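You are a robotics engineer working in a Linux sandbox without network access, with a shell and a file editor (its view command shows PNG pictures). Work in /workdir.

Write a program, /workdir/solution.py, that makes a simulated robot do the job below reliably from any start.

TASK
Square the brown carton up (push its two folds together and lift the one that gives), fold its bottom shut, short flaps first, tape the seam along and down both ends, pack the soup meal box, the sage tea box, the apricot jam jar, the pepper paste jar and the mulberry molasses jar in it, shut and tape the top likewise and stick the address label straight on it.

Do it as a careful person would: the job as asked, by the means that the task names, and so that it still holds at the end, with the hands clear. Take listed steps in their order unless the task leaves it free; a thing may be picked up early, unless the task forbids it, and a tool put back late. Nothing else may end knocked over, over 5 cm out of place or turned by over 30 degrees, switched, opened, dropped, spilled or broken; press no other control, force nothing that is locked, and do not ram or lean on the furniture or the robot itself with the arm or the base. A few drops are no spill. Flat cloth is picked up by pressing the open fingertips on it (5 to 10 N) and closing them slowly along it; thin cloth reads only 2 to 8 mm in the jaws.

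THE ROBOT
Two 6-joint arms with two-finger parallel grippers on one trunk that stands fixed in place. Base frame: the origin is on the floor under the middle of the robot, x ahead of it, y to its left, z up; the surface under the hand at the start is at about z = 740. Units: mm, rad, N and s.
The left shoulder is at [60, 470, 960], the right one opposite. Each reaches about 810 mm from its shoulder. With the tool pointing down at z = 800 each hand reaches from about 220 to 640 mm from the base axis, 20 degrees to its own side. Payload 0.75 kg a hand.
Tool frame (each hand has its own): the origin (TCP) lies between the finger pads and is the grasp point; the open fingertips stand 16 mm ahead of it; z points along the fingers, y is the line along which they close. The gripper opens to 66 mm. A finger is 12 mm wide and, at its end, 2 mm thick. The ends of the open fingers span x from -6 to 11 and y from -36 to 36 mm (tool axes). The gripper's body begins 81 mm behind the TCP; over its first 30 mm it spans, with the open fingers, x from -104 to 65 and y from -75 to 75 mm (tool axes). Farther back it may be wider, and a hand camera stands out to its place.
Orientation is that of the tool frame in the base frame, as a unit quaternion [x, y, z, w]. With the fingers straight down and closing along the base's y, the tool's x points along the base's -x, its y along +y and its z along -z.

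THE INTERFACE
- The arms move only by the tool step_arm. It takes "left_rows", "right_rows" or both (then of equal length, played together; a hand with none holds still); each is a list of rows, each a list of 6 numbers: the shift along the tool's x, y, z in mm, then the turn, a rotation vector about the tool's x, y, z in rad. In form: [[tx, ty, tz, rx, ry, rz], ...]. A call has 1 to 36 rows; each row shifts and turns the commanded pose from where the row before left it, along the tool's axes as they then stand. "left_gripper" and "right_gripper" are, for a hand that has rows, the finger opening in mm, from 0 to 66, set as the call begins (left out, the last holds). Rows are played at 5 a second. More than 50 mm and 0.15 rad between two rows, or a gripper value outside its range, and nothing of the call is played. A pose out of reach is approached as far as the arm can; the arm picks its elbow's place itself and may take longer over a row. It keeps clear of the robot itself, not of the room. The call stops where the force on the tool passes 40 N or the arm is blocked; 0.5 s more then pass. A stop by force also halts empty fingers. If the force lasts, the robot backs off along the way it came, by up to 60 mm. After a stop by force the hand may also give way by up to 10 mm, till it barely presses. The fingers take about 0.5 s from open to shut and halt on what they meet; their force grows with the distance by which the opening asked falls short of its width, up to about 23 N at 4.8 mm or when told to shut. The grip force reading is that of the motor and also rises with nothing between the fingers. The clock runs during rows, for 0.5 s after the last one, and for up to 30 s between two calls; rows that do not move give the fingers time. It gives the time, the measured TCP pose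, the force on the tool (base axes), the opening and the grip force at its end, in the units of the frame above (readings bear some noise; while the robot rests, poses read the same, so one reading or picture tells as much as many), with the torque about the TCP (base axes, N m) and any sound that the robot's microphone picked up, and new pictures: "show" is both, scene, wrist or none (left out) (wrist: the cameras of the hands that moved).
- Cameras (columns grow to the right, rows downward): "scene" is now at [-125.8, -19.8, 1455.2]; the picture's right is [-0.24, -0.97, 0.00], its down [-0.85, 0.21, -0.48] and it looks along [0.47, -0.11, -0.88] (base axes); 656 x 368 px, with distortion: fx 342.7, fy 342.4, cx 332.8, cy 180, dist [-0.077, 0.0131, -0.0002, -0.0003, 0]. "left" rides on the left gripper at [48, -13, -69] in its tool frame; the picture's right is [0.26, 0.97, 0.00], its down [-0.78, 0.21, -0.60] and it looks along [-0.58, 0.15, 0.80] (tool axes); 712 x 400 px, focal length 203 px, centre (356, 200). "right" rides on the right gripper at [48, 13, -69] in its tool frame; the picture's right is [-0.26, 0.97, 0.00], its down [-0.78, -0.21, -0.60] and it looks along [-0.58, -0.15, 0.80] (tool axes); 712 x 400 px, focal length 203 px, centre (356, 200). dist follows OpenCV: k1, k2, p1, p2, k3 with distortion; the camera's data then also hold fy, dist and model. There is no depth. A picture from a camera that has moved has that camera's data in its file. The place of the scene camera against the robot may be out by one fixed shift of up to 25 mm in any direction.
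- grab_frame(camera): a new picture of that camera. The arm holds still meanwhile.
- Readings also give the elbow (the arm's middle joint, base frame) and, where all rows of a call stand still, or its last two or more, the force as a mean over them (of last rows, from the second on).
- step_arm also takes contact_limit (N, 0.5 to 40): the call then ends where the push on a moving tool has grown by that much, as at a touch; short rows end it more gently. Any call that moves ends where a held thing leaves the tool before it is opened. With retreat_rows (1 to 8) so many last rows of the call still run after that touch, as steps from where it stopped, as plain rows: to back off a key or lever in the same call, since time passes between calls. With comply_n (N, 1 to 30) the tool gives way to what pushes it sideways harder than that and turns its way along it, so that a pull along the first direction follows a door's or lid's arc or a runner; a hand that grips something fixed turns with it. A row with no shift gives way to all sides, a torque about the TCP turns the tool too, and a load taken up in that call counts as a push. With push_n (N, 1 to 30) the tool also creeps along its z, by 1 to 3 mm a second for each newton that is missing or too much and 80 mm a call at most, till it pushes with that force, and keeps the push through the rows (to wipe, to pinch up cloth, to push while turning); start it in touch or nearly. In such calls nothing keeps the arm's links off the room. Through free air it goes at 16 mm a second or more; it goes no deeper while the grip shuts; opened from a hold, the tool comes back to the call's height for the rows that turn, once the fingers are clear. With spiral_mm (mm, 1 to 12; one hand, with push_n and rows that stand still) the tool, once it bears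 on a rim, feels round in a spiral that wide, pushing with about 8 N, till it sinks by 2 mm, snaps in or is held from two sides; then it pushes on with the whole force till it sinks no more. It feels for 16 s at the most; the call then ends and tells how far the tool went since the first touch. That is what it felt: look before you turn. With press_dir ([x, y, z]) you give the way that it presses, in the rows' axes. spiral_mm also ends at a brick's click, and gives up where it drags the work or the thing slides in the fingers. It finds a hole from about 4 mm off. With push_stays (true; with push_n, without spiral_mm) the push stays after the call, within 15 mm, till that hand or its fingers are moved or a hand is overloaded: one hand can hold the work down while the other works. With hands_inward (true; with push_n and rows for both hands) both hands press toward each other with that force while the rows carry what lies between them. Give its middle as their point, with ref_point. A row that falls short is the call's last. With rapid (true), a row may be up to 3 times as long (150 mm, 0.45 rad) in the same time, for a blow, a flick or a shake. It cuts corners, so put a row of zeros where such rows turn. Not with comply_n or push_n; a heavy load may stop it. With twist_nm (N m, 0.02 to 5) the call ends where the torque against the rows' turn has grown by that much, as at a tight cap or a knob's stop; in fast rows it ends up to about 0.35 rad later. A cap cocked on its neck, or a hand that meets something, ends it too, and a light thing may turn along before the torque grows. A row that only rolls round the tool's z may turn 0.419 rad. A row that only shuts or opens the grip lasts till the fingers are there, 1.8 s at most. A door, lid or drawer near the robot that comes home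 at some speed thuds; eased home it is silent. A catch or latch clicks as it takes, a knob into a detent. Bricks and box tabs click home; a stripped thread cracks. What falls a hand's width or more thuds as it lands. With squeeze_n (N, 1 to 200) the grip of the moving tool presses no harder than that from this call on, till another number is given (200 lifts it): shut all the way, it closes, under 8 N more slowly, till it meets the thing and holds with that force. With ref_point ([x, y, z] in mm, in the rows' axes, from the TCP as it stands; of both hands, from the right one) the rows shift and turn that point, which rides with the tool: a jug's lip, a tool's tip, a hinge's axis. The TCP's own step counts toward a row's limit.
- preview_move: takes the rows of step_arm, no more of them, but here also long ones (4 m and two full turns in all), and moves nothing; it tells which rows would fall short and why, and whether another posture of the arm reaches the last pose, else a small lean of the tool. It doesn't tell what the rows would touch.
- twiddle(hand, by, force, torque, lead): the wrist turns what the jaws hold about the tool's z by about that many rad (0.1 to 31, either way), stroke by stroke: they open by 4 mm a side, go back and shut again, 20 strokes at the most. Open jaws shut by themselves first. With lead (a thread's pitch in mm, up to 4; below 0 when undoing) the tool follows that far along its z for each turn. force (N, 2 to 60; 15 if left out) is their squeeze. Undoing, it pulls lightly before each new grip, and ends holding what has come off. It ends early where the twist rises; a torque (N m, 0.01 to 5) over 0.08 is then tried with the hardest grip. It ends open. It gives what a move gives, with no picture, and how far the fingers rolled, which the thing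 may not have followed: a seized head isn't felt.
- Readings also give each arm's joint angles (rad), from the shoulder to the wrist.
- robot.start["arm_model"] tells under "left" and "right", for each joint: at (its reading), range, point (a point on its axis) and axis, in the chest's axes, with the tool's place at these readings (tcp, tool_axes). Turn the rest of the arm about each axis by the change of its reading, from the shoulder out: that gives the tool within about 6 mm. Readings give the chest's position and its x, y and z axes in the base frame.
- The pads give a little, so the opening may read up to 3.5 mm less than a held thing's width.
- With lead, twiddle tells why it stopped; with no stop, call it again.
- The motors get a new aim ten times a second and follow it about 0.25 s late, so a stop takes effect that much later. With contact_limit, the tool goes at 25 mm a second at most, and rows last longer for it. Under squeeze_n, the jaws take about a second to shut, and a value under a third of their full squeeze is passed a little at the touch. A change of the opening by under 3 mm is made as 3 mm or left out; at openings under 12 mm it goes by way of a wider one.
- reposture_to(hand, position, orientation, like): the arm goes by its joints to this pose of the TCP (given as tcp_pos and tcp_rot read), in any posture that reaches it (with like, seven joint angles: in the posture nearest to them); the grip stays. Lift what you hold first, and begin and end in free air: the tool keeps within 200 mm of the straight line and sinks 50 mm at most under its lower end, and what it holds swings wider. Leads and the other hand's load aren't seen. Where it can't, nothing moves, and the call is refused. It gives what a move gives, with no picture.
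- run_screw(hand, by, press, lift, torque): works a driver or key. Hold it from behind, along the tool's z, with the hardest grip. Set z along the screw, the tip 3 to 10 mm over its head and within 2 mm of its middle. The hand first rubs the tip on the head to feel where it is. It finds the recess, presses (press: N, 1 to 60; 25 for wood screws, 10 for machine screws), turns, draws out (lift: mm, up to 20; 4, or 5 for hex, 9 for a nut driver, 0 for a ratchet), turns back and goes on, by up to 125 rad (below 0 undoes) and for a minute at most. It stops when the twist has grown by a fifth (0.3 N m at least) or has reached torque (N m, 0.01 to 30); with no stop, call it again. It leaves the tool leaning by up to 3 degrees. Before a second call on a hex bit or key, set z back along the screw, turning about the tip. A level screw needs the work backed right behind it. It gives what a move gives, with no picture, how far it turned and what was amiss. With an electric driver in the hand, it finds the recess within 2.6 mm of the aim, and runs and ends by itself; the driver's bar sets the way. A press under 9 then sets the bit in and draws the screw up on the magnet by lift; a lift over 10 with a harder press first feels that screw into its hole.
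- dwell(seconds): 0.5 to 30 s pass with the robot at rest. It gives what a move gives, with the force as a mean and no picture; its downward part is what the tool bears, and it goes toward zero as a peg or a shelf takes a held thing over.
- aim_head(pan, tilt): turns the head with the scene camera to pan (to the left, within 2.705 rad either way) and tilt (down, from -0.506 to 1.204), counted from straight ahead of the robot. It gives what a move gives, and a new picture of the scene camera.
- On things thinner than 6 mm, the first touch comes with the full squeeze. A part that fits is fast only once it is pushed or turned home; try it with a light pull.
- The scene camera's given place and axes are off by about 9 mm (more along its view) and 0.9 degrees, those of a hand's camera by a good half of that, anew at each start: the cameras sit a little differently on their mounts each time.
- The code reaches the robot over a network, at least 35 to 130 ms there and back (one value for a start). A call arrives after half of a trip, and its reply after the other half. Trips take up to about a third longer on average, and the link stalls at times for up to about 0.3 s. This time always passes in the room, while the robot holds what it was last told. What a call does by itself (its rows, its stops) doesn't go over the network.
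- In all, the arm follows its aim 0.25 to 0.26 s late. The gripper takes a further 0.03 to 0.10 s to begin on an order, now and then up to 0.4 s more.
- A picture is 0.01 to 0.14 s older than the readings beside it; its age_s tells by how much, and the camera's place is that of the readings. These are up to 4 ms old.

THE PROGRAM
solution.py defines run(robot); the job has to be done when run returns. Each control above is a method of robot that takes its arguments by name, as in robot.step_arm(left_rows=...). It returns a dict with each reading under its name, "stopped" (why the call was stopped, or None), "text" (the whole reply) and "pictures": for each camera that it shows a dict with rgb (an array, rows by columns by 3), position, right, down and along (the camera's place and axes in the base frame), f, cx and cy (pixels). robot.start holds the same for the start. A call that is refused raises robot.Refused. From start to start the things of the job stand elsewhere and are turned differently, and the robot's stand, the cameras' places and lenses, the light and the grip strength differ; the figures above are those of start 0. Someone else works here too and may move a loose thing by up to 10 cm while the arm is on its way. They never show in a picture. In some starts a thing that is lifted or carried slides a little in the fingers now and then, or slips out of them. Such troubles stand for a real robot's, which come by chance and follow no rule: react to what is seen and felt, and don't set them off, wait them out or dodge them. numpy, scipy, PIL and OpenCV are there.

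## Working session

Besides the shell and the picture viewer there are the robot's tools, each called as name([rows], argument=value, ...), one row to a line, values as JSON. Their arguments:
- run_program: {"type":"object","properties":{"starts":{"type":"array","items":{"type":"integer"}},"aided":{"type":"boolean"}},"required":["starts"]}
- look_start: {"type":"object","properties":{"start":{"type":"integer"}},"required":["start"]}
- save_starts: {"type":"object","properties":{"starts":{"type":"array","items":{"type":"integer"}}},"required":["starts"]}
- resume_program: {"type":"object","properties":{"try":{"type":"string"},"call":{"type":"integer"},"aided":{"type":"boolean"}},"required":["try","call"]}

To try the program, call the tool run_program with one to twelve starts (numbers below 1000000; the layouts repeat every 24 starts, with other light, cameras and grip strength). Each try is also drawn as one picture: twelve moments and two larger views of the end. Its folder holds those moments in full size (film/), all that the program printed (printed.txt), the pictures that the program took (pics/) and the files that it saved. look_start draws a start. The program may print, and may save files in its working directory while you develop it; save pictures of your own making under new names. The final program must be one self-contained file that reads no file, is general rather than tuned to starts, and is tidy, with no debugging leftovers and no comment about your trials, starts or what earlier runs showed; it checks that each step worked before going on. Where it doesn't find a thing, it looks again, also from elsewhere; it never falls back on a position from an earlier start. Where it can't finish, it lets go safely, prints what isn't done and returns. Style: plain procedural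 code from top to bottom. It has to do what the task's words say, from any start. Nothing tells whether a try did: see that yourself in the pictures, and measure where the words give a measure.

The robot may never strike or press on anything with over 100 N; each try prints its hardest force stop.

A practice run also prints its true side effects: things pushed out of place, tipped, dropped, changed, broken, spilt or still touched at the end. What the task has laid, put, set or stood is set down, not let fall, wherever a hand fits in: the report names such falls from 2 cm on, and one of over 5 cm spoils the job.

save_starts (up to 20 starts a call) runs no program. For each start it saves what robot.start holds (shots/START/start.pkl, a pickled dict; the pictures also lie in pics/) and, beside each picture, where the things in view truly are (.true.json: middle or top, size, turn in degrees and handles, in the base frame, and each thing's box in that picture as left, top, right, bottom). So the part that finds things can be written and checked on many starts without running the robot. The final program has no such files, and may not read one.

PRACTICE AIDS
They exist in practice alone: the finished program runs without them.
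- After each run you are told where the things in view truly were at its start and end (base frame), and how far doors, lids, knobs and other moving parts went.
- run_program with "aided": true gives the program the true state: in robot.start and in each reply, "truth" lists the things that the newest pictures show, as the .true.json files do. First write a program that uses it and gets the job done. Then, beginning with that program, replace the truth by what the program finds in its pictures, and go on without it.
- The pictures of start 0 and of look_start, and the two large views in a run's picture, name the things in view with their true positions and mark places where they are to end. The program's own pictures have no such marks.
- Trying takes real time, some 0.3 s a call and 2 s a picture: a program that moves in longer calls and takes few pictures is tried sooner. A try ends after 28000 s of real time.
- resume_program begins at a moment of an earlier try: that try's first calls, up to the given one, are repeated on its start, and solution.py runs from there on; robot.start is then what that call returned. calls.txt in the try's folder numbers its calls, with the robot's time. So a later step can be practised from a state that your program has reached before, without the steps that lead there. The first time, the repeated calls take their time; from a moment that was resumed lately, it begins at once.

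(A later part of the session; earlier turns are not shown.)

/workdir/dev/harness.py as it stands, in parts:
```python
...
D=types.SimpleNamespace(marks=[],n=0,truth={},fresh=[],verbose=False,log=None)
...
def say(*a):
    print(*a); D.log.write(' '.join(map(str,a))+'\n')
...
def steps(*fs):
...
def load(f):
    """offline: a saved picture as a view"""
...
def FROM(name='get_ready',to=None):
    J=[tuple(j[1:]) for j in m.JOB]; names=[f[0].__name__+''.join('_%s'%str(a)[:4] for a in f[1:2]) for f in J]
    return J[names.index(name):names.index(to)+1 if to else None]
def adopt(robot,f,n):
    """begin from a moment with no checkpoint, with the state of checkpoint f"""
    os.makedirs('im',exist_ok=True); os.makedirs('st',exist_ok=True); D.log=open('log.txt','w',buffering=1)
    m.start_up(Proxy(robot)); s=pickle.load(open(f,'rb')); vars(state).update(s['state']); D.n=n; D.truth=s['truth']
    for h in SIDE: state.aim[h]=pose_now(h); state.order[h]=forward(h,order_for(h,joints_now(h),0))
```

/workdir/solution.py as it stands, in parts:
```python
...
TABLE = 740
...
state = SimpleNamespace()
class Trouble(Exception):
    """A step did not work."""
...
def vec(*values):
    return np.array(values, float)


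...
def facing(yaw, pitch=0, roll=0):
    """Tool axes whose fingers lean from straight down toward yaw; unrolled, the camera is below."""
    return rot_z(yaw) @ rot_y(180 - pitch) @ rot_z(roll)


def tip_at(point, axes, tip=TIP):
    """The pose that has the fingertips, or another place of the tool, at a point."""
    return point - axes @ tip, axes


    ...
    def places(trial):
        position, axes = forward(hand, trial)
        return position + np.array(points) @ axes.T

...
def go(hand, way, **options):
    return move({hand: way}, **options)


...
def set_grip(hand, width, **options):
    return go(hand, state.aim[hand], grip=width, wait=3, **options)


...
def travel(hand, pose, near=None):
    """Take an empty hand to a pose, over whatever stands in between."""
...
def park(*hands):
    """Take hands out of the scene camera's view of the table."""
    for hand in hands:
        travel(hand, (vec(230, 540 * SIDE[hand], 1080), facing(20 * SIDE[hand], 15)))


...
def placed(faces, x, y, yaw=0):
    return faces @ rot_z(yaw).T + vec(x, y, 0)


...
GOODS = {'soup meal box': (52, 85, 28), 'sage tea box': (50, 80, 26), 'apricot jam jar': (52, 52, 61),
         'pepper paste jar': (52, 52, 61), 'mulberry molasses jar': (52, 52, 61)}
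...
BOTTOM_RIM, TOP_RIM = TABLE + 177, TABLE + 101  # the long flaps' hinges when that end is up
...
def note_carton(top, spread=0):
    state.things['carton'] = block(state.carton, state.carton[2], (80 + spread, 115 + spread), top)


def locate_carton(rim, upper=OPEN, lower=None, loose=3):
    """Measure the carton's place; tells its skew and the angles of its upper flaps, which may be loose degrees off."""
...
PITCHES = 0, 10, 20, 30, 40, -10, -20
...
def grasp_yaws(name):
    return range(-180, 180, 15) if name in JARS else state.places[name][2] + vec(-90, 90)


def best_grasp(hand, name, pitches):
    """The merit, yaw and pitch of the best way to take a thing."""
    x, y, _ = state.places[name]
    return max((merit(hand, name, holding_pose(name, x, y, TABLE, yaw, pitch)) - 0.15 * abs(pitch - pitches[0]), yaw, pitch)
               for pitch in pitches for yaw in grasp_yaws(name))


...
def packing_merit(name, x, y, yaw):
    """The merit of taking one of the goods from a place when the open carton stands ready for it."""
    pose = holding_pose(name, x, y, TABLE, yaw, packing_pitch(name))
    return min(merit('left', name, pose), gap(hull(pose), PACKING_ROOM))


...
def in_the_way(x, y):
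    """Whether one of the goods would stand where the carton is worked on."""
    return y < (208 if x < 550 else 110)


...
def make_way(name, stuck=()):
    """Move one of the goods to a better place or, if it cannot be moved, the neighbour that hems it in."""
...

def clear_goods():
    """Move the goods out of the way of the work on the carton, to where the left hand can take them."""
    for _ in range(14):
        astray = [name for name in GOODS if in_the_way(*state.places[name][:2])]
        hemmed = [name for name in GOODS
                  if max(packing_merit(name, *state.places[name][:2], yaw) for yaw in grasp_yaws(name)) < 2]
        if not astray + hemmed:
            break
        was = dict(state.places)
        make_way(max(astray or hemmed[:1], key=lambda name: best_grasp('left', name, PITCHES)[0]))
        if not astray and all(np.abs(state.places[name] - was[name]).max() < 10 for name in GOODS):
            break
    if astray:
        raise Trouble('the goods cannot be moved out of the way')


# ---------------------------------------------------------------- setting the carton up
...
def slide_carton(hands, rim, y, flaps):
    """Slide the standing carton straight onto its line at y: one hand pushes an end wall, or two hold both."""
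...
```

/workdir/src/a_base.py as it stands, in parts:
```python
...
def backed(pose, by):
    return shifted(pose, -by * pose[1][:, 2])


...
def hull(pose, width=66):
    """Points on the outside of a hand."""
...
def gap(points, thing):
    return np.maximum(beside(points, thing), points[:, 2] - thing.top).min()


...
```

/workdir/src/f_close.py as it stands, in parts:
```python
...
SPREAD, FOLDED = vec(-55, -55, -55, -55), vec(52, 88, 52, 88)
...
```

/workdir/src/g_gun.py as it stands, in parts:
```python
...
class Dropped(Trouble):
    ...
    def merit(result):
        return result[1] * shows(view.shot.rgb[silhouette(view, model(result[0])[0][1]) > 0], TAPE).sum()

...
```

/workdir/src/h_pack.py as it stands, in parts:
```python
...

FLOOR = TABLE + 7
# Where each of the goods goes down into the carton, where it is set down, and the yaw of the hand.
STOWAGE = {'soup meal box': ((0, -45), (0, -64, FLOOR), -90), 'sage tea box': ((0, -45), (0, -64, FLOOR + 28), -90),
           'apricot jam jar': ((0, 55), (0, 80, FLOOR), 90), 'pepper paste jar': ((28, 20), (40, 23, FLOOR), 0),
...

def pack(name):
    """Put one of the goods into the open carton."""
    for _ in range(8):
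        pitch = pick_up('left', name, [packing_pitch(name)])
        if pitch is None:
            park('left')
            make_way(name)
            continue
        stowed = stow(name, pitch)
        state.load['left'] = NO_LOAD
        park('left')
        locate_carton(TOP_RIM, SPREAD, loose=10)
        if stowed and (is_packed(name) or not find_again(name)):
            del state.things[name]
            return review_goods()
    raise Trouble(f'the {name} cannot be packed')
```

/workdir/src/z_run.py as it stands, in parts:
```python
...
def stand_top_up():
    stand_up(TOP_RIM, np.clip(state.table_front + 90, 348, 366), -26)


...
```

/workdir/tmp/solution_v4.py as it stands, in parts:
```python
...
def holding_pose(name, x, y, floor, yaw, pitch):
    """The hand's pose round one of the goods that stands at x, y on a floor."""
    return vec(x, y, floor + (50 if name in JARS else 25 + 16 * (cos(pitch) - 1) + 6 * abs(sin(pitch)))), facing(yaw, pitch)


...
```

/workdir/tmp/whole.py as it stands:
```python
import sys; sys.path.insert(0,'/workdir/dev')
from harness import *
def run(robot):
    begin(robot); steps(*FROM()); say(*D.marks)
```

```bash
cd /workdir && python3 - <<'E'
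import re
p='src/d_goods.py'; s=open(p).read()
old=s[s.index("def clear_goods():"):]
new='''def clear_goods():
    """Move the goods out of the way of the work on the carton, to where the left hand can take them."""
    names = [name for name in GOODS if name in state.things]
    for _ in range(14):
        astray = [name for name in names if in_the_way(*state.places[name][:2])]
        hemmed = [name for name in names
                  if max(packing_merit(name, *state.places[name][:2], yaw) for yaw in grasp_yaws(name)) < 2]
        if not astray + hemmed:
            break
        was = dict(state.places)
        make_way(max(astray or hemmed[:1], key=lambda name: best_grasp('left', name, PITCHES)[0]))
        if not astray and all(np.abs(state.places[name] - was[name]).max() < 10 for name in names):
            break
    if astray:
        raise Trouble('the goods cannot be moved out of the way')
'''
s=s.replace(old,new); open(p,'w').write(s)
p='src/h_pack.py'; s=open(p).read()
s=s.replace('''def pack(name):
    """Put one of the goods into the open carton."""
''','''def draw_carton_aside():
    """Hook the right hand's fingers into the open carton and draw it to the right."""
    start, goal = state.carton, vec(state.carton[0], -180, 0)

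    def aim(place, off=0, height=-22):
        return tip_at(placed(vec(0, off - 104, TOP_RIM + height), *place), facing(place[2] + 90, 5))

    travel('right', aim(start, 30, 100))
    set_grip('right', 66)
    go('right', aim(start, 30, 10), step=15)
    go('right', [aim(start, 30), aim(start), aim(goal), aim(goal, 30)], step=8); peek()
    go('right', aim(goal, 30, 100), step=15)
    state.carton = goal
    note_carton(TOP_RIM + 40, 70)
    park('right')
    locate_carton(TOP_RIM, SPREAD, loose=10)


def free_for_packing(name):
    """Bring one of the goods to where it can be taken; if the carton hems it in, that is moved aside meanwhile."""
    park('left')
    if in_the_way(*state.places[name][:2]) and best_grasp('left', name, PITCHES)[0] <= -3:
        draw_carton_aside()
        clear_goods()
        slide_carton(['right'], TOP_RIM, PACKING_Y, SPREAD)
    else:
        make_way(name)


def pack(name):
    """Put one of the goods into the open carton."""
''')
s=s.replace('''            park('left')
            make_way(name)
            continue
''','''            free_for_packing(name)
            continue
''')
s=s.replace("FLOOR = TABLE + 7\n","FLOOR = TABLE + 7\nPACKING_Y = -26\n")
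open(p,'w').write(s)
p='src/z_run.py'; s=open(p).read()
s=s.replace("348, 366), -26)","348, 366), PACKING_Y)"); open(p,'w').write(s)
E
cp tmp/whole.py solution.py; cat src/f_close.py src/g_gun.py
```

```text
# ---------------------------------------------------------------- folding the flaps

NEAR, LEFT, FAR, RIGHT = range(4)
SPREAD, FOLDED = vec(-55, -55, -55, -55), vec(52, 88, 52, 88)


def flap_aim(hand, rim, side, angle, radius, axes, off=6, force=0, shift=(0, 0, 0), tip=TIP):
    """A hand's aim with a fingertip off a flap's outer face, this far from the hinge, pushing inward."""
    frame, outward, up = rot_z(state.carton[2]), rot_z(180 - 90 * side)[:, 0], vec(0, 0, 1)
    hinge = rim * up + (112 * outward - 3.5 * up if side in (LEFT, RIGHT) else 77 * outward)
    normal = cos(angle) * outward + sin(angle) * up
    point = hinge + radius * (cos(angle) * up - sin(angle) * outward) + off * normal + shift
    return pressing(hand, tip_at(placed(point, *state.carton), frame @ axes, tip), -force * frame @ normal, tip)


def spread_flaps():
    """Bend the top flaps outward, pair by pair, to make room for the hand."""
    _, angles = locate_carton(TOP_RIM, loose=10)
    for sides, last, force in (({'left': LEFT, 'right': RIGHT}, -102, 3), ({'left': NEAR, 'right': FAR}, -90, 6)):
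        def aim(hand, angle, push=0, height=0):
            return raised(flap_aim(hand, TOP_RIM, sides[hand], angle, 56, facing(-90 * SIDE[hand], 28), -4, -push), height)

        def both(*stages, **options):
            move({hand: [aim(hand, *stage) for stage in stages] for hand in SIDE}, **options)

        first = max(angles[side] for side in sides.values()) + 20
        for hand in SIDE:
            travel(hand, shifted(aim(hand, first, 0, 80), vec(0, 45 * SIDE[hand], 0)))
            set_grip(hand, 0)
        both((first, 0, 50), (first,), step=15); peek()
        both((first - 15,), *((angle, force) for angle in np.linspace(first - 30, last, 8)), step=9); peek()
        both((-70,), (-45,), (-20,), (0, 0, 70), step=15)
    park('left', 'right')
    locate_carton(TOP_RIM, SPREAD, loose=10)


def short_aim(hand, rim, angle, off=6, force=0, x=-48, roll=0, width=66):
    """A hand's aim with one finger on the short flap at its end; as it rolls, the other comes over the near flap."""
    s, radius = SIDE[hand], np.interp(angle, (-50, 0, 50, 95), (60, 66, 66, 36)) + 0.3 * max(0, off - 8)
    return flap_aim(hand, rim, LEFT if hand == 'left' else RIGHT, angle, radius, facing(-90 * s, 60 + roll / 12, -s * roll),
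                    off, force, (x, 0, 0), (0, s * width / 2, 16))


def fold_short_flaps(rim, angles):
    """Fold the short flaps with one finger each, and with the other fingers the near flap, which pins them."""
    def both(*stages, **options):
        if move({hand: [short_aim(hand, rim, first[hand] + part * (95 - first[hand]), *rest) for part, *rest in stages]
                 for hand in SIDE}, **options):
            raise Trouble('the short flaps do not go down')

    first = {'left': angles[LEFT], 'right': angles[RIGHT]}
    for hand in SIDE:
        travel(hand, raised(short_aim(hand, rim, first[hand], 45), 40))
        set_grip(hand, 66)
    both((0, 45), (0, 8), *((part, 6, min(5, 7 * part)) for part in np.linspace(0.1, 1, 10)), step=9); peek()
    both(*((1, 5, 4, x, roll, 50) for x, roll in ((-47, 15), (-46, 45), (-43, 70), (-40, 90))), grip=50); peek()
    for x, width in ((-36, 36), (-34, 26)):
        both((1, 5, 4, x, 90, width), grip=width, step=3, wait=2); peek()


def leave_short_flap(hand, rim):
    """Draw a hand out from among the flaps; tells if it came free at once, without dragging the carton along."""
    for width in (40, 54):
        go(hand, short_aim(hand, rim, 95, 7, 0, -34, 90, width), grip=width, step=5, wait=2)
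    for tries, out in enumerate((60, 35, 35)):
        nudge(hand, (0, SIDE[hand] * out, 3), step=12)
        set_grip(hand, 0)
        if opening(hand) < 2:
            nudge(hand, (0, SIDE[hand] * (15 if tries else 40), 85), step=15)
            return tries == 0
        set_grip(hand, 66)
    raise Trouble('the carton clings to the fingers')


def long_aim(hand, rim, angle, off=6, force=0):
    """The left hand's aim on the near flap, or the right hand's on the far one."""
    side = NEAR if hand == 'left' else FAR
    radius = np.interp(angle, (30, 90), (60, 48)) + 0.6 * max(0, off - 8)
    askew = np.interp(angle, (-50, 0), (-61, -50)) - np.interp(state.carton[0], (345, 410), (0, 18)) * (side == FAR)
    return flap_aim(hand, rim, side, angle, radius, facing(90 * side + askew, 48), off, force, (0, 40 * (side == NEAR), 0))


def bend_long_flaps(rim, angles, last, force):
    """Push long flaps inward from these angles, given as {hand: angle}."""
    for hand, first in angles.items():
        travel(hand, raised(long_aim(hand, rim, first, 35), 50))
        set_grip(hand, 0)
    move({hand: [long_aim(hand, rim, first, off) for off in (35, 8)] for hand, first in angles.items()}, step=12)
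    if move({hand: [long_aim(hand, rim, angle, 6, min(force, 6)) for angle in np.linspace(first, last, 10)[1:]]
             + [long_aim(hand, rim, last, 6, force)] for hand, first in angles.items()}, step=9):
        raise Trouble('the long flaps do not go down')


def leave_long_flaps(rim, angle):
    """Let the long flaps spring back by easing off from this angle."""
    stages = (angle - 20, 6), (angle - 40, 8), (angle - 55, 25)
    move({hand: [long_aim(hand, rim, *stage) for stage in stages] for hand in SIDE}, step=12)
    move({hand: raised(state.aim[hand], 50) for hand in SIDE})
    park('left', 'right')


def fold_shut(rim):
    """Fold the short flaps and then the long ones, which spring back half way."""
    angles = OPEN
    if rim == TOP_RIM:
        _, angles = locate_carton(rim, SPREAD, loose=10)
        bend_long_flaps(rim, {'left': angles[NEAR], 'right': angles[FAR]}, 7, 2)
        leave_long_flaps(rim, 7)
        angles = angles * (0, 1, 0, 1) - (14, 0, 20, 0)
    _, angles = locate_carton(rim, angles, loose=6)
    fold_short_flaps(rim, angles)
    if leave_short_flap('right', rim):
        bend_long_flaps(rim, {'right': angles[FAR]}, 91, 14); peek()
        leave_short_flap('left', rim); peek()
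        bend_long_flaps(rim, {'left': 30 + angles[NEAR]}, 91, 6); peek()
    else:  # the left hand has lost its hold on the carton
        leave_short_flap('left', rim)
        park('left', 'right')
        angles = vec(30 + angles[NEAR], 85, angles[FAR], 85)
        straighten_carton(rim, angles)
        _, angles = locate_carton(rim, angles, loose=6)
        bend_long_flaps(rim, {'left': angles[NEAR], 'right': angles[FAR]}, 91, 8); peek()
    call('dwell', seconds=30)
    leave_long_flaps(rim, 90)
    locate_carton(rim, FOLDED)


# ---------------------------------------------------------------- handling the tape gun

# The gun's frame lies in the middle of its handle: x points to its head, z along the roller's axle.
ROLLER = vec(232, -33.5, 0)
GUN_PARTS = ((prism(circle(55, -24), 48) + vec(126, 24.5, 0), TAPE),
             (prism(circle(36, -25)[1:9], 1) + vec(126, 24.5, 0), RED),
             (prism(oblong((-57.5, 56), (-9.6, 9.6), -14), 28), RED))
HANDLE = prism(oblong((-64, 65), (-10.5, 10.5), -14), 28)
GUN_WEIGHT = 2.9
GUN_UP = vec(380, -480, 1200), facing(0, 17)


class Dropped(Trouble):
    """The tape gun has slipped out of the fingers."""


def move_gun(way, left_way=None, **options):
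    """Move the right hand, which holds the gun, and with it the left one if that has a way too."""
    stop = opening('right') > 12 and move({'right': way, 'left': left_way} if left_way else {'right': way}, **options)
    if opening('right') < 12:
        raise Dropped('the tape gun has slipped out of the fingers')
    if stop:
        raise Trouble('the tape gun has run into something')


def gun_arc(middle, yaw, tilt=0, pull=0, lean=(0, 0), roll=0, length=235):
    """Poses that raise the gun's handle from this tilt till the gun, turning between the fingers, hangs on its head.

    On the way the head is pulled back along the table, and the fingers' lean goes from one angle to the other.
    """
    def grip(angle):
        head = vec(243 * cos(tilt) - pull * min(1, (angle - tilt) / 40), 0, 2 - 243 * sin(tilt))
        return middle + rot_z(yaw) @ (head + length * vec(-cos(angle), 0, sin(angle)))

    return [(grip(angle), facing(yaw, np.interp(angle, (tilt, 95), lean), roll)) for angle in np.linspace(tilt, 95, 20)]


def working_arc(place, slid=0):
    """The arc that leaves the gun in the hand as it is used; slid is how far it hangs lower than it should."""
    pull = max(0, np.linalg.norm(place[:2] - shoulder('right')[:2]) - 370)
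    return gun_arc(vec(*place[:2], TABLE + 30), place[2], 0, pull + slid, (15, 24), 0, 235 + slid)


def tip_gun_over(grip):
    """Lean a gun that stands on the rim of its roll till it will settle on its side."""
    leaned = [(grip[0] + 25 * side * grip[1][:, 1], grip[1] @ rot_x(42 * side)) for side in (1, -1)]
    leaned = [pose for pose in leaned if reachable('right', [grip, pose, backed(pose, 130)], joints_now('right'))]
    go('right', max(leaned, key=lambda pose: clearance(hull(pose)), default=grip), step=5, turn=0.06)


def raise_gun(arc):
    """Take the handle lightly, lead it along an arc and grip it hard; tells if the fingers found it."""
    go('right', backed(arc[0], 40), step=20)
    settle('right')
    go('right', arc[0], step=8, contact_limit=20)
    go('right', state.aim['right'], wait=8, grip=0, squeeze_n=10)
    if not 17 < opening('right') < 42:
        set_grip('right', 66, squeeze_n=200)
        go('right', backed(state.aim['right'], 130))
        return False
    state.load['right'] = GUN_WEIGHT, (0, 0, 0)
    state.things.pop('tape gun', None)
    move_gun(arc[1:], step=15)
    set_grip('right', 0, squeeze_n=200)
    return True


def lower_gun(arc):
    """Stand the hanging gun on its head, lower its handle along an arc and let go."""
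    move_gun(raised(arc[-1], 35), step=25, turn=0.06)
    move_gun(arc[::-1], step=12)
    state.load['right'] = NO_LOAD
    if opening('right') > 29:
        tip_gun_over(arc[0])
    set_grip('right', 66)
    go('right', backed(state.aim['right'], 120))


def take_gun():
    for _ in range(5):
        was = state.places['tape gun']
        travel('right', backed(working_arc(was)[0], 130))
        set_grip('right', 66)
        place = find_gun(look('right'))
        if place is None:
            raise Dropped('the tape gun is not where it lay')
        note_place('tape gun', place)
        if np.linalg.norm(place[:2] - was[:2]) < 20 and raise_gun(working_arc(place)):
            move_gun([raised(state.aim['right'], 35), GUN_UP], step=22, turn=0.06)
            state.gun, state.seam_ahead = vec(-3, 3, 17), 0
            return measure_gun()
    raise Trouble('the tape gun cannot be picked up')


def put_gun_back():
    move_gun(GUN_UP, step=25, turn=0.06)
    measure_gun()
    lower_gun(working_arc(state.gun_home, max(0, state.gun[1] - 8)))
    note_place('tape gun', state.gun_home)
    park('right')


def gun_seat(x, z, pitch, lean=0):
    """The middle of the gun's handle and the gun's axes, in the tool."""
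    return vec(x, 0, z), rot_y(pitch - 90) @ rot_z(lean)


def measure_gun(carton=None):
    """Note how the gun sits between the fingers and, given the carton's faces, how far ahead the hand sees the seam."""
    def model(figures):
        middle, axes = gun_seat(*figures[:4])
        parts = [(view, position + (middle + faces @ axes.T) @ tool.T, colour) for faces, colour in GUN_PARTS]
        return parts if carton is None else parts + [(view, carton + vec(*figures[4:], 0), CARD)]

    def merit(result):
        return result[1] * shows(view.shot.rgb[silhouette(view, model(result[0])[0][1]) > 0], TAPE).sum()

    view, (position, tool) = look('right'), pose_now('right')
    figures, share = max((fit(model, (*state.gun + vec(0, 0, more), lean, 0, 0), (2.5, 5, 4, 2, 7, 7), (14, 7, 4, 3))
                          for more, lean in ((0, 0), (-6, 0), (6, 0), (18, 0), (0, -6))), key=merit)
    note('      gun', figures.round(1), '%.2f' % share)
    if opening('right') < 12:
        raise Dropped('the tape gun has slipped out of the fingers')
    if share < 0.06:
        raise Trouble('the tape gun is not in the hand as it should be')
    if share > 0.2:
        state.gun, state.seam_ahead = figures[:3], figures[4]
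    middle, axes = gun_seat(*state.gun)
    state.load['right'] = GUN_WEIGHT, middle + axes @ vec(115, 10, 0)


def views_round_carton():
    views = [look()]
    for hand, stands in (('right', ((250, -330, -400), (400, -300, -200), (340, -660, -480), (560, -520, -430))),
                         ('left', ((290, 110, 0), (500, 150, -50)))):
        for x, y, target in stands:
            travel(hand, looking(hand, vec(x, y, 1140), vec(x / 2 + 260, target, TABLE), vec(450 - x, 0, 0)))
            views.append(look(hand))
        park(hand)
    return views


def locate_fallen_gun(views):
    """The middle of the gun's handle, its yaw and its tilt, and whether the roll's red hub is up."""
    def posed(points, x, y, z, yaw, tilt):
        return placed(points @ rot_y(tilt).T, x, y, yaw) + vec(0, 0, z)

    def backing(votes, points):
        return ndimage.map_coordinates(votes, ((points + middles[:, None] - cells[0, 0, 0]) / 7).T, order=0, cval=-5).mean(0)

    def scores(yaw, tilt, side):
        return (backing(red, posed(np.linspace((-58, 0, 0), (58, 0, 0), 9), 0, 0, 0, yaw, tilt))
                + 0.5 * backing(roll, posed(circle(30, 0) + vec(126, 24.5 * side, 0), 0, 0, 0, yaw, tilt))
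                - abs(tilt) / 100 - (middles[:, 2] - TABLE) / 300)

    # Each view votes on each cell of the room: for the handle, for the roll, or for empty space.
    cells = np.stack(np.mgrid[130:760:7, -850:380:7, TABLE + 5:TABLE + 290:7], -1)
    red, roll = np.zeros((2, *cells.shape[:3]))
    for view in views:
        rgb = colours(view, project(view, cells.reshape(-1, cells.shape[2], 3))).reshape(cells.shape)
        red += shows(rgb, RED) - 1.5 * (shows(rgb, GREEN) | shows(rgb, PAPER))
        roll += (shows(rgb, RED) | shows(rgb, TAPE)) - 1.0 * shows(rgb, GREEN)
    middles = cells[red > 1.9]
    if len(middles) < 20:
        raise Trouble('the tape gun is nowhere to be seen')
    yaw, tilt, side = max(itertools.product(range(0, 360, 10), range(-50, 51, 10), (1, -1)), key=lambda a: scores(*a).max())
    pose, share = fit(lambda f: [(view, posed(HANDLE, *f), RED) for view in views],
                      (*middles[scores(yaw, tilt, side).argmax()], yaw, tilt), (10, 10, 10, 8, 8), (6, 4, 3))
    hub = posed(circle(14, 25)[None] + vec(126, 25, 0), *pose)
    hub = np.sort([shows(colours(view, project(view, hub)), RED).mean() for view in views])[-3:].mean()
    note('      fallen', len(middles), yaw, tilt, side, pose.round(), 'share %.2f hub %.2f' % (share, hub))
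    return pose[:3], wrap(pose[3]), pose[4], hub > 0.6


def lifting_arcs(middle, yaw, tilt):
    """The arcs within reach that raise the fallen gun, best first, each with the hand's roll."""
    inward, arcs = unit((shoulder('right') - middle) * (1, 1, 0)), []
    for ahead, lean, cant, pull, drift, roll in itertools.product(
            (0, 30), (0, 35, -35), range(-30, 31, 15), range(0, 301, 100), (0, 90, 180), (0, 180)):
        arc = gun_arc(middle + rot_z(yaw) @ rot_y(tilt) @ vec(ahead, 0, 0), yaw, tilt, pull, (lean, 0), roll)
        arc = [(position + drift * inward * part ** 3, axes @ rot_x(cant * (1 - part)))
               for (position, axes), part in zip(arc, np.linspace(0, 1, len(arc)))]
        if reachable('right', [backed(arc[0], 100)] + arc + [raised(arc[-1], 40)]):
            room = min(15, *(clearance(hull(pose, 50)) for pose in [backed(arc[0], 60)] + arc[::2]))
            arcs.append((2 * ahead + abs(lean) + 8 * abs(cant) + pull / 3 + drift - 30 * room, arc, roll))
    return [(arc, roll) for _, arc, roll in sorted(arcs, key=lambda entry: entry[0])]


def righting_ways(middle, yaw, tilt, face_up):
    """Arcs up, ways through the air and arcs down that lay the fallen gun face up on the right."""
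    spot, aloft = vec(400, min(-520, state.carton[1] - 280), TABLE + 45), vec(200, -400, 1190)
    for (up, roll), turn in itertools.product(lifting_arcs(middle, yaw, tilt), (0, -35, 35)):
        down = gun_arc(spot - rot_z(turn) @ vec(100, 0, 0), turn, 0, 0, (15, 35), roll + 180 * (not face_up))
        ends = [inverse('right', raised(arc[-1], 40)) for arc in (up, down)]
        direct = [forward('right', joints) for joints in np.linspace(*ends, 19)]
        for detour in (0, 0.25, 0.5, 0.75):
            way = [shifted(pose, detour * sin(10 * k) ** 0.7 * (aloft - pose[0])) for k, pose in enumerate(direct)]
            if reachable('right', up[-1:] + way + down[::-1]):
                yield up, way, down


def hanging_room(way):
    """How much room, up to what it needs, the hanging gun has at each pose of a way."""
    return [min(5, clearance(position + np.vstack([circle(80, -125), circle(45, -240)]))) for position, _ in way]


def lies_ready(middle, yaw, tilt, face_up):
    """Whether the gun lies so that it can be taken as usual."""
    return (face_up and abs(tilt) < 10 and abs(yaw) < 45 and middle[1] < state.carton[1] - 200
            and reachable('right', working_arc(vec(*middle[:2], yaw))))


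def retrieve_gun(rim):
    """Pick the fallen gun up, however it lies, and lay it down where it can be taken as usual."""
    state.things.pop('tape gun', None)
    for _ in range(7):
        for hand in SIDE:
            state.load[hand] = NO_LOAD
            go(hand, pose_now(hand), wait=3, grip=66, squeeze_n=200)
            if clearance(hull(pose_now(hand))) < 150:
                go(hand, backed(raised(pose_now(hand), 20), 50), step=15)
            park(hand)
        locate_carton(rim, FOLDED)
        lying = locate_fallen_gun(views_round_carton())
        if lies_ready(*lying):
            return note_place('tape gun', (*lying[0][:2], lying[1]))
        ways = list(itertools.islice(righting_ways(*lying), 40))
        if not ways:
            break
        up, way, down = max(ways, key=lambda ways: sum(hanging_room(ways[1])))
        travel('right', backed(up[0], 100))
        set_grip('right', 50)
        with contextlib.suppress(Trouble):
            if raise_gun(up):
                move_gun(way, step=22, turn=0.06)
                lower_gun(down)
    raise Trouble('the fallen tape gun cannot be picked up')
```

run_program(starts=[64], aided=true)

```text
start 64: the program ran to its end; ended at 1346 s after 691 calls; force stops 0; side effects: none; picture: runs/182_start64/film.png
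truly, at the start (base frame, mm): brown carton middle [445.0, -275.0, 742.0], turned -90.0 degrees; soup meal box middle [455.0, -85.0, 754.0], turned -90.0 degrees; brown carton inside top [400.0, -275.0, 818.0], turned -90.0 degrees; sage tea box middle [452.0, 31.0, 753.0], turned 57.0 degrees; apricot jam jar middle [340.0, -100.0, 770.0], turned -90.0 degrees; pepper paste jar middle [334.0, 30.0, 770.0], turned -124.0 degrees; mulberry molasses jar middle [317.0, 144.0, 770.0], turned 124.0 degrees; address label middle [570.0, -65.0, 815.0], turned -90.0 degrees; brown carton left bottom flap middle [360.0, -240.0, 748.0], turned to 0.0 degrees (shut 90.0, open 0.0); brown carton front bottom flap middle [356.0, -275.0, 742.0], turned to 0.0 degrees (shut 90.0, open 0.0); brown carton left wall middle [445.0, -240.0, 748.0], turned to 2.0 degrees (shut 90.0, open 0.0); brown carton back bottom flap middle [356.0, -425.0, 751.0], turned to 0.0 degrees (shut 90.0, open 0.0); brown carton back wall middle [445.0, -425.0, 751.0], turned to 178.0 degrees (shut 90.0, open 0.0); brown carton left top flap middle [530.0, -240.0, 748.0], turned to 0.0 degrees (shut 90.0, open 0.0); brown carton front top flap middle [534.0, -275.0, 742.0], turned to 0.0 degrees (shut 90.0, open 0.0); brown carton back top flap middle [534.0, -425.0, 751.0], turned to 0.0 degrees (shut 90.0, open 0.0)
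truly, at the end (base frame, mm): brown carton middle [431.0, -196.0, 792.0], turned -90.0 degrees; address label middle [385.0, -194.0, 845.0], turned 180.0 degrees; brown carton right top flap middle [354.0, -270.0, 839.0], turned to 90.0 degrees (shut 90.0, open 0.0); brown carton right wall middle [354.0, -308.0, 792.0], turned to 89.8 degrees (shut 90.0, open 0.0); red tape gun middle [469.0, -658.0, 769.0], turned 10.0 degrees; brown carton back top flap middle [315.0, -197.0, 843.0], turned to 90.3 degrees (shut 90.0, open 0.0)
truly, parts that move: brown carton left bottom flap turns from 90 (shut) to 0 (open) degrees: 0 at the start, 0 to 107.6 on the way, 89.7 at the end; brown carton front bottom flap turns from 90 (shut) to 0 (open) degrees: 0 at the start, -0.7 to 90.3 on the way, 90 at the end; brown carton left wall turns from 90 (shut) to 0 (open) degrees: 2 at the start, 2 to 135.1 on the way, 89.8 at the end; brown carton back bottom flap turns from 90 (shut) to 0 (open) degrees: 0 at the start, -16 to 90.3 on the way, 90 at the end; brown carton back wall turns from 90 (shut) to 0 (open) degrees: 178 at the start, 45 to 178 on the way, 90.2 at the end; brown carton left top flap turns from 90 (shut) to 0 (open) degrees: 0 at the start, -102.9 to 107.1 on the way, 90 at the end; brown carton front top flap turns from 90 (shut) to 0 (open) degrees: 0 at the start, -95.6 to 90.3 on the way, 90.2 at the end; brown carton back top flap turns from 90 (shut) to 0 (open) degrees: 0 at the start, -94.6 to 90.3 on the way, 90.3 at the end
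#239 fold_short_flaps.both l[ 312 -111  938] F[-2  3  2] w36 r[ 316 -275  940] F[-1 -1  2] w36 STOP stopped in row 4 (left hand): the held thing left the tool; the comman
#242 fold_short_flaps.both l[ 315 -110  934] F[-2  3  2] w26 r[ 317 -276  935] F[-2 -1  1] w24 STOP stopped in row 4 (right hand): the held thing left the tool; the comma
#518 fold_short_flaps.both l[311 -97 861] F[0 1 3] w26 r[ 311 -262  860] F[-1 -2  2] w26 STOP stopped in row 4 (right hand): the held thing left the tool; the comma
get_ready 3 calibrate 48 survey 49 clear_goods 148 square_up 217 stand_bottom_up 229 fold_shut 272 tape 338 turn_over 356 stand_top_up 368 spread_flaps 390 pack 409 pack 429 pack 449 pack 468 pack 488 slide_carton 495 fold_shut 548 tape 614 stick_label 688
```

```bash
cd /workdir && ./lg 182_start64 spread_flaps slide_carton | head -40; ls runs/182_start64/st; sed -n 385,432p runs/181_start64/calls.txt | tr '\n' ';'
```

```text
== spread_flaps: call 390
#393 look => C[426, -30, 792] y-88 t90 bB90 bT-47 fB90 fT-47 lB89 lT-51
#395 pick_up l[386 242 808] F[-4 4 2] w66 lag [0 1 -1]
#396 pick_up l[387 241 801] F[-4 3 1] w66 lag [-1 1 -1]
#397 pick_up l[399 233 766] F[-4 2 3] w66 lag [-1 0 0]
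#399 carry l[347 -56 929] F[-7 10 -3] w51 lag [-1 1 -2]
#400 stow l[349 -73 876] F[-3 4 0] w51 lag [0 -1 1]
#401 stow l[350 -90 788] F[-7 12 1] w51 lag [0 1 -1]
#402 stow l[350 -92 773] F[-1 1 3] w51 lag [0 -2 3] => C[425, -30, 792] y-89 t90 bB90 fB90 fT-47 lB89 rB89 rT-51
#405 stow l[348 -56 917] F[6 -12 0] w62 lag [0 1 0]
 share 0.95
 carton [346. -27. 2.] skew 0 [-45. -50. -50. -49.] cerr [-2.3 5.1 0.8] => C[424, -30, 792] y-89 t90 rT-50 => C[424, -30, 792] y-89 t90 rT-50
== pack: call 409
#412 look => C[424, -30, 792] y-89 t90 bB90 bT-47 fB90 fT-47 lB89 lT-51
#414 pick_up l[300 272 809] F[1 -1 3] w66 lag [1 -1 1]
#415 pick_up l[300 276 802] F[0 -2 2] w66 lag [0 1 0]
#416 pick_up l[301 288 766] F[1 -2 4] w66 lag [1 0 0]
#418 carry l[326 80 930] F[-4 6 -1] w48
#419 carry l[346 -56 930] F[-8 9 -1] w48 lag [-1 1 -1]
#420 stow l[347 -72 875] F[-5 11 -1] w48 lag [0 0 0]
#421 stow l[347 -91 818] F[-6 12 1] w48 lag [-1 0 1]
#422 stow l[346 -92 801] F[1 -1 2] w48 lag [-2 -1 2] => C[424, -30, 792] y-89 t90 bB90 bT-47 fB90 fT-47 rB89 rT-50
#425 stow l[347 -57 917] F[7 -12 0] w62 lag [1 0 0]
 share 0.94
 carton [346. -27. 2.] skew 0 [-44. -50. -50. -49.] cerr [-2.5 5.1 0.9] => C[424, -30, 792] y-89 t90 rT-50 => C[424, -30, 792] y-89 t90 rT-50
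== pack: call 429
#432 look => C[424, -30, 792] y-89 t90 bB90 fB90 fT-47 lB89 lT-51
#434 pick_up l[577 219 835] F[1 0 3] w66 lag [-1 0 0]
#435 pick_up l[578 219 826] F[3 -2 2] w66 lag [0 0 -1]
#436 pick_up l[578 216 790] F[1 -1 2] w66 lag [0 0 0]
#438 carry l[421 101 969] F[-7 8 -4] w51
#439 carry l[343 43 969] F[-6 12 -6] w51 lag [0 0 0]
#440 stow l[343 28 899] F[2 -1 1] w51 lag [-1 0 0]
#441 stow l[343 53 813] F[6 -9 -5] w51 lag [0 0 0]
#442 stow l[345 54 798] F[-1 0 6] w51 lag [2 1 4] => C[425, -30, 792] y-89 t90 bB90 bT-47 fB90 fT-47 lB89 lT-51
#445 stow l[343 43 942] F[1 0 -4] w62 lag [0 0 1]
 share 0.94
 carton [346. -27. 2.] skew 0 [-45. -50. -49. -49.] cerr [-2.2 5.3 0.8] => C[425, -30, 792] y-89 t90 rT-50 => C[425, -30, 792] y-89 t90 rT-50
== pack: call 449
#452 look => C[425, -30, 792] y-89 t90 bB90 fB90 fT-47 lB89 lT-51
0003.pkl
0048.pkl
0049.pkl
0148.pkl
0217.pkl
0229.pkl
0272.pkl
0338.pkl
0356.pkl
0368.pkl
0390.pkl
0409.pkl
0429.pkl
0449.pkl
0468.pkl
0488.pkl
0495.pkl
0548.pkl
0614.pkl
0688.pkl
385 738.0 s step_arm;386 739.0 s dwell;387 739.0 s grab_frame;388 741.1 s reposture_to;389 741.9 s reposture_to;390 741.9 s grab_frame;391 743.6 s aim_head;392 743.6 s grab_frame;393 745.4 s aim_head;394 745.5 s grab_frame;395 747.1 s aim_head;396 747.1 s grab_frame;397 749.1 s reposture_to;398 750.2 s dwell;399 750.2 s grab_frame;400 752.0 s reposture_to;401 754.4 s reposture_to;402 755.5 s dwell;403 755.5 s grab_frame;404 757.8 s reposture_to;405 759.6 s reposture_to;406 760.7 s dwell;407 760.7 s grab_frame;408 762.4 s reposture_to;409 764.6 s reposture_to;410 765.7 s dwell;411 765.7 s grab_frame;412 766.8 s step_arm;413 767.9 s dwell;414 767.9 s grab_frame;415 769.5 s step_arm;416 770.5 s dwell;417 770.6 s grab_frame;418 772.6 s reposture_to;419 773.4 s reposture_to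;420 773.5 s grab_frame;421 775.2 s aim_head;422 775.2 s grab_frame;423 777.1 s aim_head;424 777.1 s grab_frame;425 778.7 s aim_head;426 778.8 s grab_frame;427 780.8 s reposture_to;428 781.8 s dwell;429 781.9 s grab_frame;430 783.6 s reposture_to;431 786.1 s reposture_to;432 787.1 s dwell;
```

```bash
cd /workdir && cat > solution.py <<'E'
import sys; sys.path.insert(0,'/workdir/dev')
from harness import *
def run(robot):
    adopt(robot,'/workdir/runs/182_start64/st/0390.pkl',389)
    locate_carton(TOP_RIM, SPREAD, loose=10)
    steps(review_goods,*FROM('pack_soup','slide_carton_[\'le')); say(*D.marks)
E
```

```text
(no output)
```

resume_program(try="181_start64", call=389, aided=true)

```text
start 64: the program ran to its end; ended at 1179 s after 271 calls; force stops 0; side effects: none; picture: runs/183_start64/film.png
truly, at the start (base frame, mm): brown carton middle [445.0, -275.0, 742.0], turned -90.0 degrees; soup meal box middle [455.0, -85.0, 754.0], turned -90.0 degrees; brown carton inside top [400.0, -275.0, 818.0], turned -90.0 degrees; sage tea box middle [452.0, 31.0, 753.0], turned 57.0 degrees; apricot jam jar middle [340.0, -100.0, 770.0], turned -90.0 degrees; pepper paste jar middle [334.0, 30.0, 770.0], turned -124.0 degrees; mulberry molasses jar middle [317.0, 144.0, 770.0], turned 124.0 degrees; address label middle [570.0, -65.0, 815.0], turned -90.0 degrees; brown carton left bottom flap middle [360.0, -240.0, 748.0], turned to 0.0 degrees (shut 90.0, open 0.0); brown carton front bottom flap middle [356.0, -275.0, 742.0], turned to 0.0 degrees (shut 90.0, open 0.0); brown carton left wall middle [445.0, -240.0, 748.0], turned to 2.0 degrees (shut 90.0, open 0.0); brown carton back bottom flap middle [356.0, -425.0, 751.0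], turned to 0.0 degrees (shut 90.0, open 0.0); brown carton back wall middle [445.0, -425.0, 751.0], turned to 178.0 degrees (shut 90.0, open 0.0); brown carton left top flap middle [530.0, -240.0, 748.0], turned to 0.0 degrees (shut 90.0, open 0.0); brown carton front top flap middle [534.0, -275.0, 742.0], turned to 0.0 degrees (shut 90.0, open 0.0); brown carton back top flap middle [534.0, -425.0, 751.0], turned to 0.0 degrees (shut 90.0, open 0.0)
truly, at the end (base frame, mm): brown carton middle [422.0, -188.0, 792.0], turned -90.0 degrees; soup meal box middle [397.0, 141.0, 754.0], turned 58.0 degrees; brown carton inside top [345.0, -188.0, 748.0], turned -90.0 degrees; sage tea box middle [304.0, 285.0, 753.0], turned -1.0 degrees; apricot jam jar middle [581.0, 209.0, 770.0], turned -116.0 degrees; pepper paste jar middle [582.0, 282.0, 770.0], turned -154.0 degrees; mulberry molasses jar middle [503.0, 286.0, 770.0], turned 170.0 degrees; address label middle [570.0, -65.0, 815.0], turned -90.0 degrees; brown carton right top flap middle [344.0, -330.0, 863.0], turned to -51.9 degrees (shut 90.0, open 0.0); brown carton right wall middle [344.0, -300.0, 792.0], turned to 89.7 degrees (shut 90.0, open 0.0); brown carton back top flap middle [240.0, -188.0, 869.0], turned to -46.9 degrees (shut 90.0, open 0.0); red tape gun middle [466.0, -660.0, 769.0], turned 10.0 degrees
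truly, parts that move: brown carton left bottom flap turns from 90 (shut) to 0 (open) degrees: 0 at the start, 0 to 108.2 on the way, 89.8 at the end; brown carton front bottom flap turns from 90 (shut) to 0 (open) degrees: 0 at the start, -0.8 to 90.3 on the way, 90.1 at the end; brown carton left wall turns from 90 (shut) to 0 (open) degrees: 2 at the start, 2 to 135.1 on the way, 89.7 at the end; brown carton back bottom flap turns from 90 (shut) to 0 (open) degrees: 0 at the start, -16.7 to 90.3 on the way, 90 at the end; brown carton back wall turns from 90 (shut) to 0 (open) degrees: 178 at the start, 45 to 178 on the way, 90.3 at the end; brown carton left top flap turns from 90 (shut) to 0 (open) degrees: 0 at the start, -103.1 to 0 on the way, -51.3 at the end; brown carton front top flap turns from 90 (shut) to 0 (open) degrees: 0 at the start, -100.5 to 3.3 on the way, -50.1 at the end; brown carton back top flap turns from 90 (shut) to 0 (open) degrees: 0 at the start, -94.9 to 4.6 on the way, -46.9 at the end
FAILED pack Trouble('the goods cannot be moved out of the way') [('pack', 72), ('free_for_packing', 61), ('clear_goods', 282)]
review_goods 391 failed 659
```

```bash
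cd /workdir; ./lg 183_start64 | head -50
```

```text
#390 look C[424, -31, 792] y-89 t90 rT-52
 share 0.91
 carton [345. -28. 2.] skew 0 [-44. -50. -49. -50.] cerr [-2.1 5. 0.8] => C[424, -31, 792] y-89 t90 rT-52
== review_goods: call 391
#393 look => C[424, -31, 792] y-89 t90 bB90 bT-47 fB90 fT-50 lB89 lT-51
#395 close_look l[327 274 868] F[5 -3 -1] w66 lag [1 -1 0]
#396 look => C[424, -31, 792] y-89 t90 bB90 bT-47 fB90 fT-50 lB89 lT-51
#398 close_look l[398 234 899] F[-5 2 0] w66 lag [-1 1 0]
#399 look => C[424, -31, 792] y-89 t90 bB90 bT-47 fB90 fT-50 lB89 lT-51
#404 views_from_elsewhere C[424, -31, 792] y-89 t90 rT-52 => C[424, -31, 792] y-89 t90 rT-52
#406 views_from_elsewhere C[424, -31, 792] y-89 t90 rT-52 => C[424, -31, 792] y-89 t90 rT-52
#408 views_from_elsewhere C[424, -31, 792] y-89 t90 rT-52 => C[424, -31, 792] y-89 t90 rT-52
#411 look => C[424, -31, 792] y-89 t90 bB90 bT-47 fB90 fT-50 lB89 lT-51
#415 look => C[424, -31, 792] y-89 t90 bT-47 fB90 fT-50 lB89 lT-51 rT-52
#421 draw_carton_aside r[346 -102 868] F[0 0 3] w66 lag [-1 1 1]
#422 draw_carton_aside r[346 -255 835] F[-4 -3 0] w66 lag [1 0 0] => C[422, -188, 792] y-90 t90 bB90 bT-46 fB90 fT-50 rB89 rT-51
#424 draw_carton_aside r[346 -256 958] F[1 0 -4] w66 lag [1 0 1]
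 share 0.95
 carton [345. -184. 1.] skew -0 [-47. -52. -49. -49.] cerr [-0. 3.9 0.7]
#428 look => C[422, -188, 792] y-90 t90 bT-46 fT-50 lT-51 rT-51
#430 pick_up l[577 213 834] F[3 -1 2] w66 lag [0 0 -1]
#431 pick_up l[577 213 828] F[2 0 2] w66 lag [0 0 0]
#432 pick_up l[577 213 791] F[3 -1 2] w66 lag [0 0 1]
#434 carry l[580 217 820] F[-6 3 -1] w51 lag [0 0 1]
#435 set_down l[581 218 814] F[2 -2 1] w51 lag [1 1 0]
#436 set_down l[580 218 804] F[2 -1 1] w51 lag [0 1 -2]
#437 set_down l[581 218 790] F[0 -1 6] w51 lag [1 1 2]
#439 set_down l[581 218 863] F[0 0 -3] w62 lag [1 1 0]
#444 look => C[422, -188, 792] y-90 t90 bT-46 fT-50 lT-51 rT-51
#446 pick_up l[578 217 835] F[1 -2 2] w66 lag [-1 -1 0]
#447 pick_up l[578 217 828] F[0 0 2] w66 lag [-2 -1 0]
#448 pick_up l[578 217 790] F[1 -1 2] w66 lag [-1 -1 0]
#450 carry l[581 216 819] F[12 -7 -4] w51 lag [1 -1 0]
#451 set_down l[580 216 814] F[2 -1 1] w51 lag [0 -1 0]
#452 set_down l[580 216 804] F[2 -1 0] w51 lag [0 -1 -2]
#453 set_down l[578 218 790] F[-8 4 -1] w51 STOP 5 touch [0 0 0]
#455 set_down l[578 218 869] F[0 0 -3] w62 lag [-1 0 5]
#460 look => C[422, -188, 792] y-90 t90 bT-46 fT-50 lT-51 rT-51
#462 pick_up l[576 218 835] F[1 -2 2] w66 lag [0 -2 0]
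#463 pick_up l[576 218 828] F[2 -1 3] w66 lag [-1 -1 0]
#464 pick_up l[576 218 791] F[2 0 2] w66 lag [-1 -1 1]
#466 carry l[579 217 820] F[4 -2 -1] w51 lag [-1 0 1]
#467 set_down l[578 217 812] F[-3 1 0] w51 lag [-2 0 -2]
#468 set_down l[579 216 805] F[2 -1 0] w51 lag [-1 -1 -1]
#469 set_down l[578 217 790] F[3 -2 7] w51 lag [-2 0 2]
#471 set_down l[579 216 863] F[-2 -1 -3] w62 lag [-1 -1 0]
#476 look => C[422, -188, 792] y-90 t90 bT-46 fT-50 lT-51 rT-51
#478 pick_up l[578 218 835] F[4 -1 2] w66 lag [0 0 0]
#479 pick_up l[577 217 828] F[1 -1 2] w66 lag [0 -1 0]
#480 pick_up l[577 217 790] F[3 -1 2] w66 lag [-1 -1 0]
```

```bash
cd /workdir && cat > tmp/t1.py <<'E'
import sys; sys.path.insert(0,'/workdir/dev')
from harness import *
D.log=sys.stdout
s=pickle.load(open('runs/183_start64/st/0659.pkl','rb')); vars(state).update(s['state'])
print(state.places); 
for k,t in state.things.items(): print(k,t)
name='soup meal box'
x,y,_=state.places[name]
for p in PITCHES:
    for yaw in grasp_yaws(name):
        pose=holding_pose(name,x,y,TABLE,yaw,p)
        way=[backed(pose, by) for by in (0, 30, 60, 100)]
        print(p,round(yaw),merit('left',name,pose),{k:round(min(gap(hull(q),t) for q in way)) for k,t in state.things.items()})
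E
python3 tmp/t1.py
```

```text
{'flat carton': array([ 317.8, -211. ,    1. ]), 'tape gun': array([ 384.7, -686.4,   10.8]), 'label': array([565.8, -57.6,   0.7]), 'apricot jam jar': array([580., 217.,   0.]), 'pepper paste jar': array([580., 292.,   0.]), 'mulberry molasses jar': array([500., 292.,  90.]), 'sage tea box': array([300., 292.,   0.]), 'soup meal box': array([ 560. , -130.5,   54.4])}
stand namespace(middle=array([100.,   0.,   0.]), yaw=0, half=array([100., 700.]), top=835)
leaflet namespace(middle=array([ 792., -426.,    0.]), yaw=np.float64(0.0), half=array([ 70., 165.]), top=970)
label namespace(middle=array([580.8, -57.4,   0. ]), yaw=np.float64(0.7063494670542411), half=array([72., 60.]), top=816)
soup meal box namespace(middle=array([ 560. , -130.5,    0. ]), yaw=np.float64(54.43787631490171), half=array([26. , 42.5]), top=768)
carton namespace(middle=array([ 346. , -182.8,    0. ]), yaw=np.float64(0.6894252814292962), half=array([134.9, 172.3]), top=np.float64(893.9989046818197))
tape gun namespace(middle=array([ 469.9, -652.8,    0. ]), yaw=np.float64(10.823961733830563), half=array([155.,  63.]), top=798)
sage tea box namespace(middle=array([300., 292.,   0.]), yaw=np.float64(0.0), half=array([25., 40.]), top=766)
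apricot jam jar namespace(middle=array([580., 217.,   0.]), yaw=np.float64(0.0), half=array([26., 26.]), top=801)
pepper paste jar namespace(middle=array([580., 292.,   0.]), yaw=np.float64(0.0), half=array([26., 26.]), top=801)
mulberry molasses jar namespace(middle=array([500., 292.,   0.]), yaw=np.float64(90.0), half=array([26., 26.]), top=801)
0 -36 -100 {'stand': 281, 'leaflet': 82, 'label': -29, 'soup meal box': 10, 'carton': 1, 'tape gun': 347, 'sage tea box': 309, 'apricot jam jar': 248, 'pepper paste jar': 323, 'mulberry molasses jar': 323}
0 144 -100 {'stand': 267, 'leaflet': 103, 'label': -29, 'soup meal box': 10, 'carton': -13, 'tape gun': 357, 'sage tea box': 309, 'apricot jam jar': 248, 'pepper paste jar': 323, 'mulberry molasses jar': 323}
10 -36 -100 {'stand': 253, 'leaflet': 92, 'label': -29, 'soup meal box': 10, 'carton': -13, 'tape gun': 359, 'sage tea box': 288, 'apricot jam jar': 227, 'pepper paste jar': 302, 'mulberry molasses jar': 302}
10 144 -100 {'stand': 280, 'leaflet': 75, 'label': -29, 'soup meal box': 10, 'carton': 0, 'tape gun': 332, 'sage tea box': 317, 'apricot jam jar': 256, 'pepper paste jar': 331, 'mulberry molasses jar': 331}
20 -36 -100 {'stand': 223, 'leaflet': 103, 'label': -33, 'soup meal box': 10, 'carton': -26, 'tape gun': 373, 'sage tea box': 268, 'apricot jam jar': 207, 'pepper paste jar': 275, 'mulberry molasses jar': 275}
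20 144 -100 {'stand': 296, 'leaflet': 50, 'label': -28, 'soup meal box': 10, 'carton': 16, 'tape gun': 294, 'sage tea box': 326, 'apricot jam jar': 265, 'pepper paste jar': 340, 'mulberry molasses jar': 340}
30 -36 -100 {'stand': 187, 'leaflet': 115, 'label': -37, 'soup meal box': 10, 'carton': -46, 'tape gun': 389, 'sage tea box': 243, 'apricot jam jar': 188, 'pepper paste jar': 245, 'mulberry molasses jar': 245}
30 144 -100 {'stand': 313, 'leaflet': 35, 'label': -27, 'soup meal box': 10, 'carton': 33, 'tape gun': 257, 'sage tea box': 334, 'apricot jam jar': 273, 'pepper paste jar': 348, 'mulberry molasses jar': 348}
40 -36 -100 {'stand': 155, 'leaflet': 133, 'label': -43, 'soup meal box': 10, 'carton': -55, 'tape gun': 397, 'sage tea box': 220, 'apricot jam jar': 168, 'pepper paste jar': 219, 'mulberry molasses jar': 219}
40 144 -100 {'stand': 327, 'leaflet': 3, 'label': -26, 'soup meal box': 10, 'carton': 46, 'tape gun': 225, 'sage tea box': 341, 'apricot jam jar': 280, 'pepper paste jar': 355, 'mulberry molasses jar': 355}
-10 -36 -100 {'stand': 296, 'leaflet': 56, 'label': -29, 'soup meal box': 10, 'carton': 16, 'tape gun': 320, 'sage tea box': 317, 'apricot jam jar': 256, 'pepper paste jar': 331, 'mulberry molasses jar': 331}
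-10 144 -100 {'stand': 236, 'leaflet': 119, 'label': -29, 'soup meal box': 10, 'carton': -28, 'tape gun': 370, 'sage tea box': 288, 'apricot jam jar': 227, 'pepper paste jar': 302, 'mulberry molasses jar': 302}
-20 -36 -100 {'stand': 309, 'leaflet': 29, 'label': -28, 'soup meal box': 10, 'carton': 29, 'tape gun': 294, 'sage tea box': 326, 'apricot jam jar': 265, 'pepper paste jar': 340, 'mulberry molasses jar': 340}
-20 144 -100 {'stand': 209, 'leaflet': 132, 'label': -33, 'soup meal box': 10, 'carton': -42, 'tape gun': 382, 'sage tea box': 268, 'apricot jam jar': 207, 'pepper paste jar': 275, 'mulberry molasses jar': 275}
```

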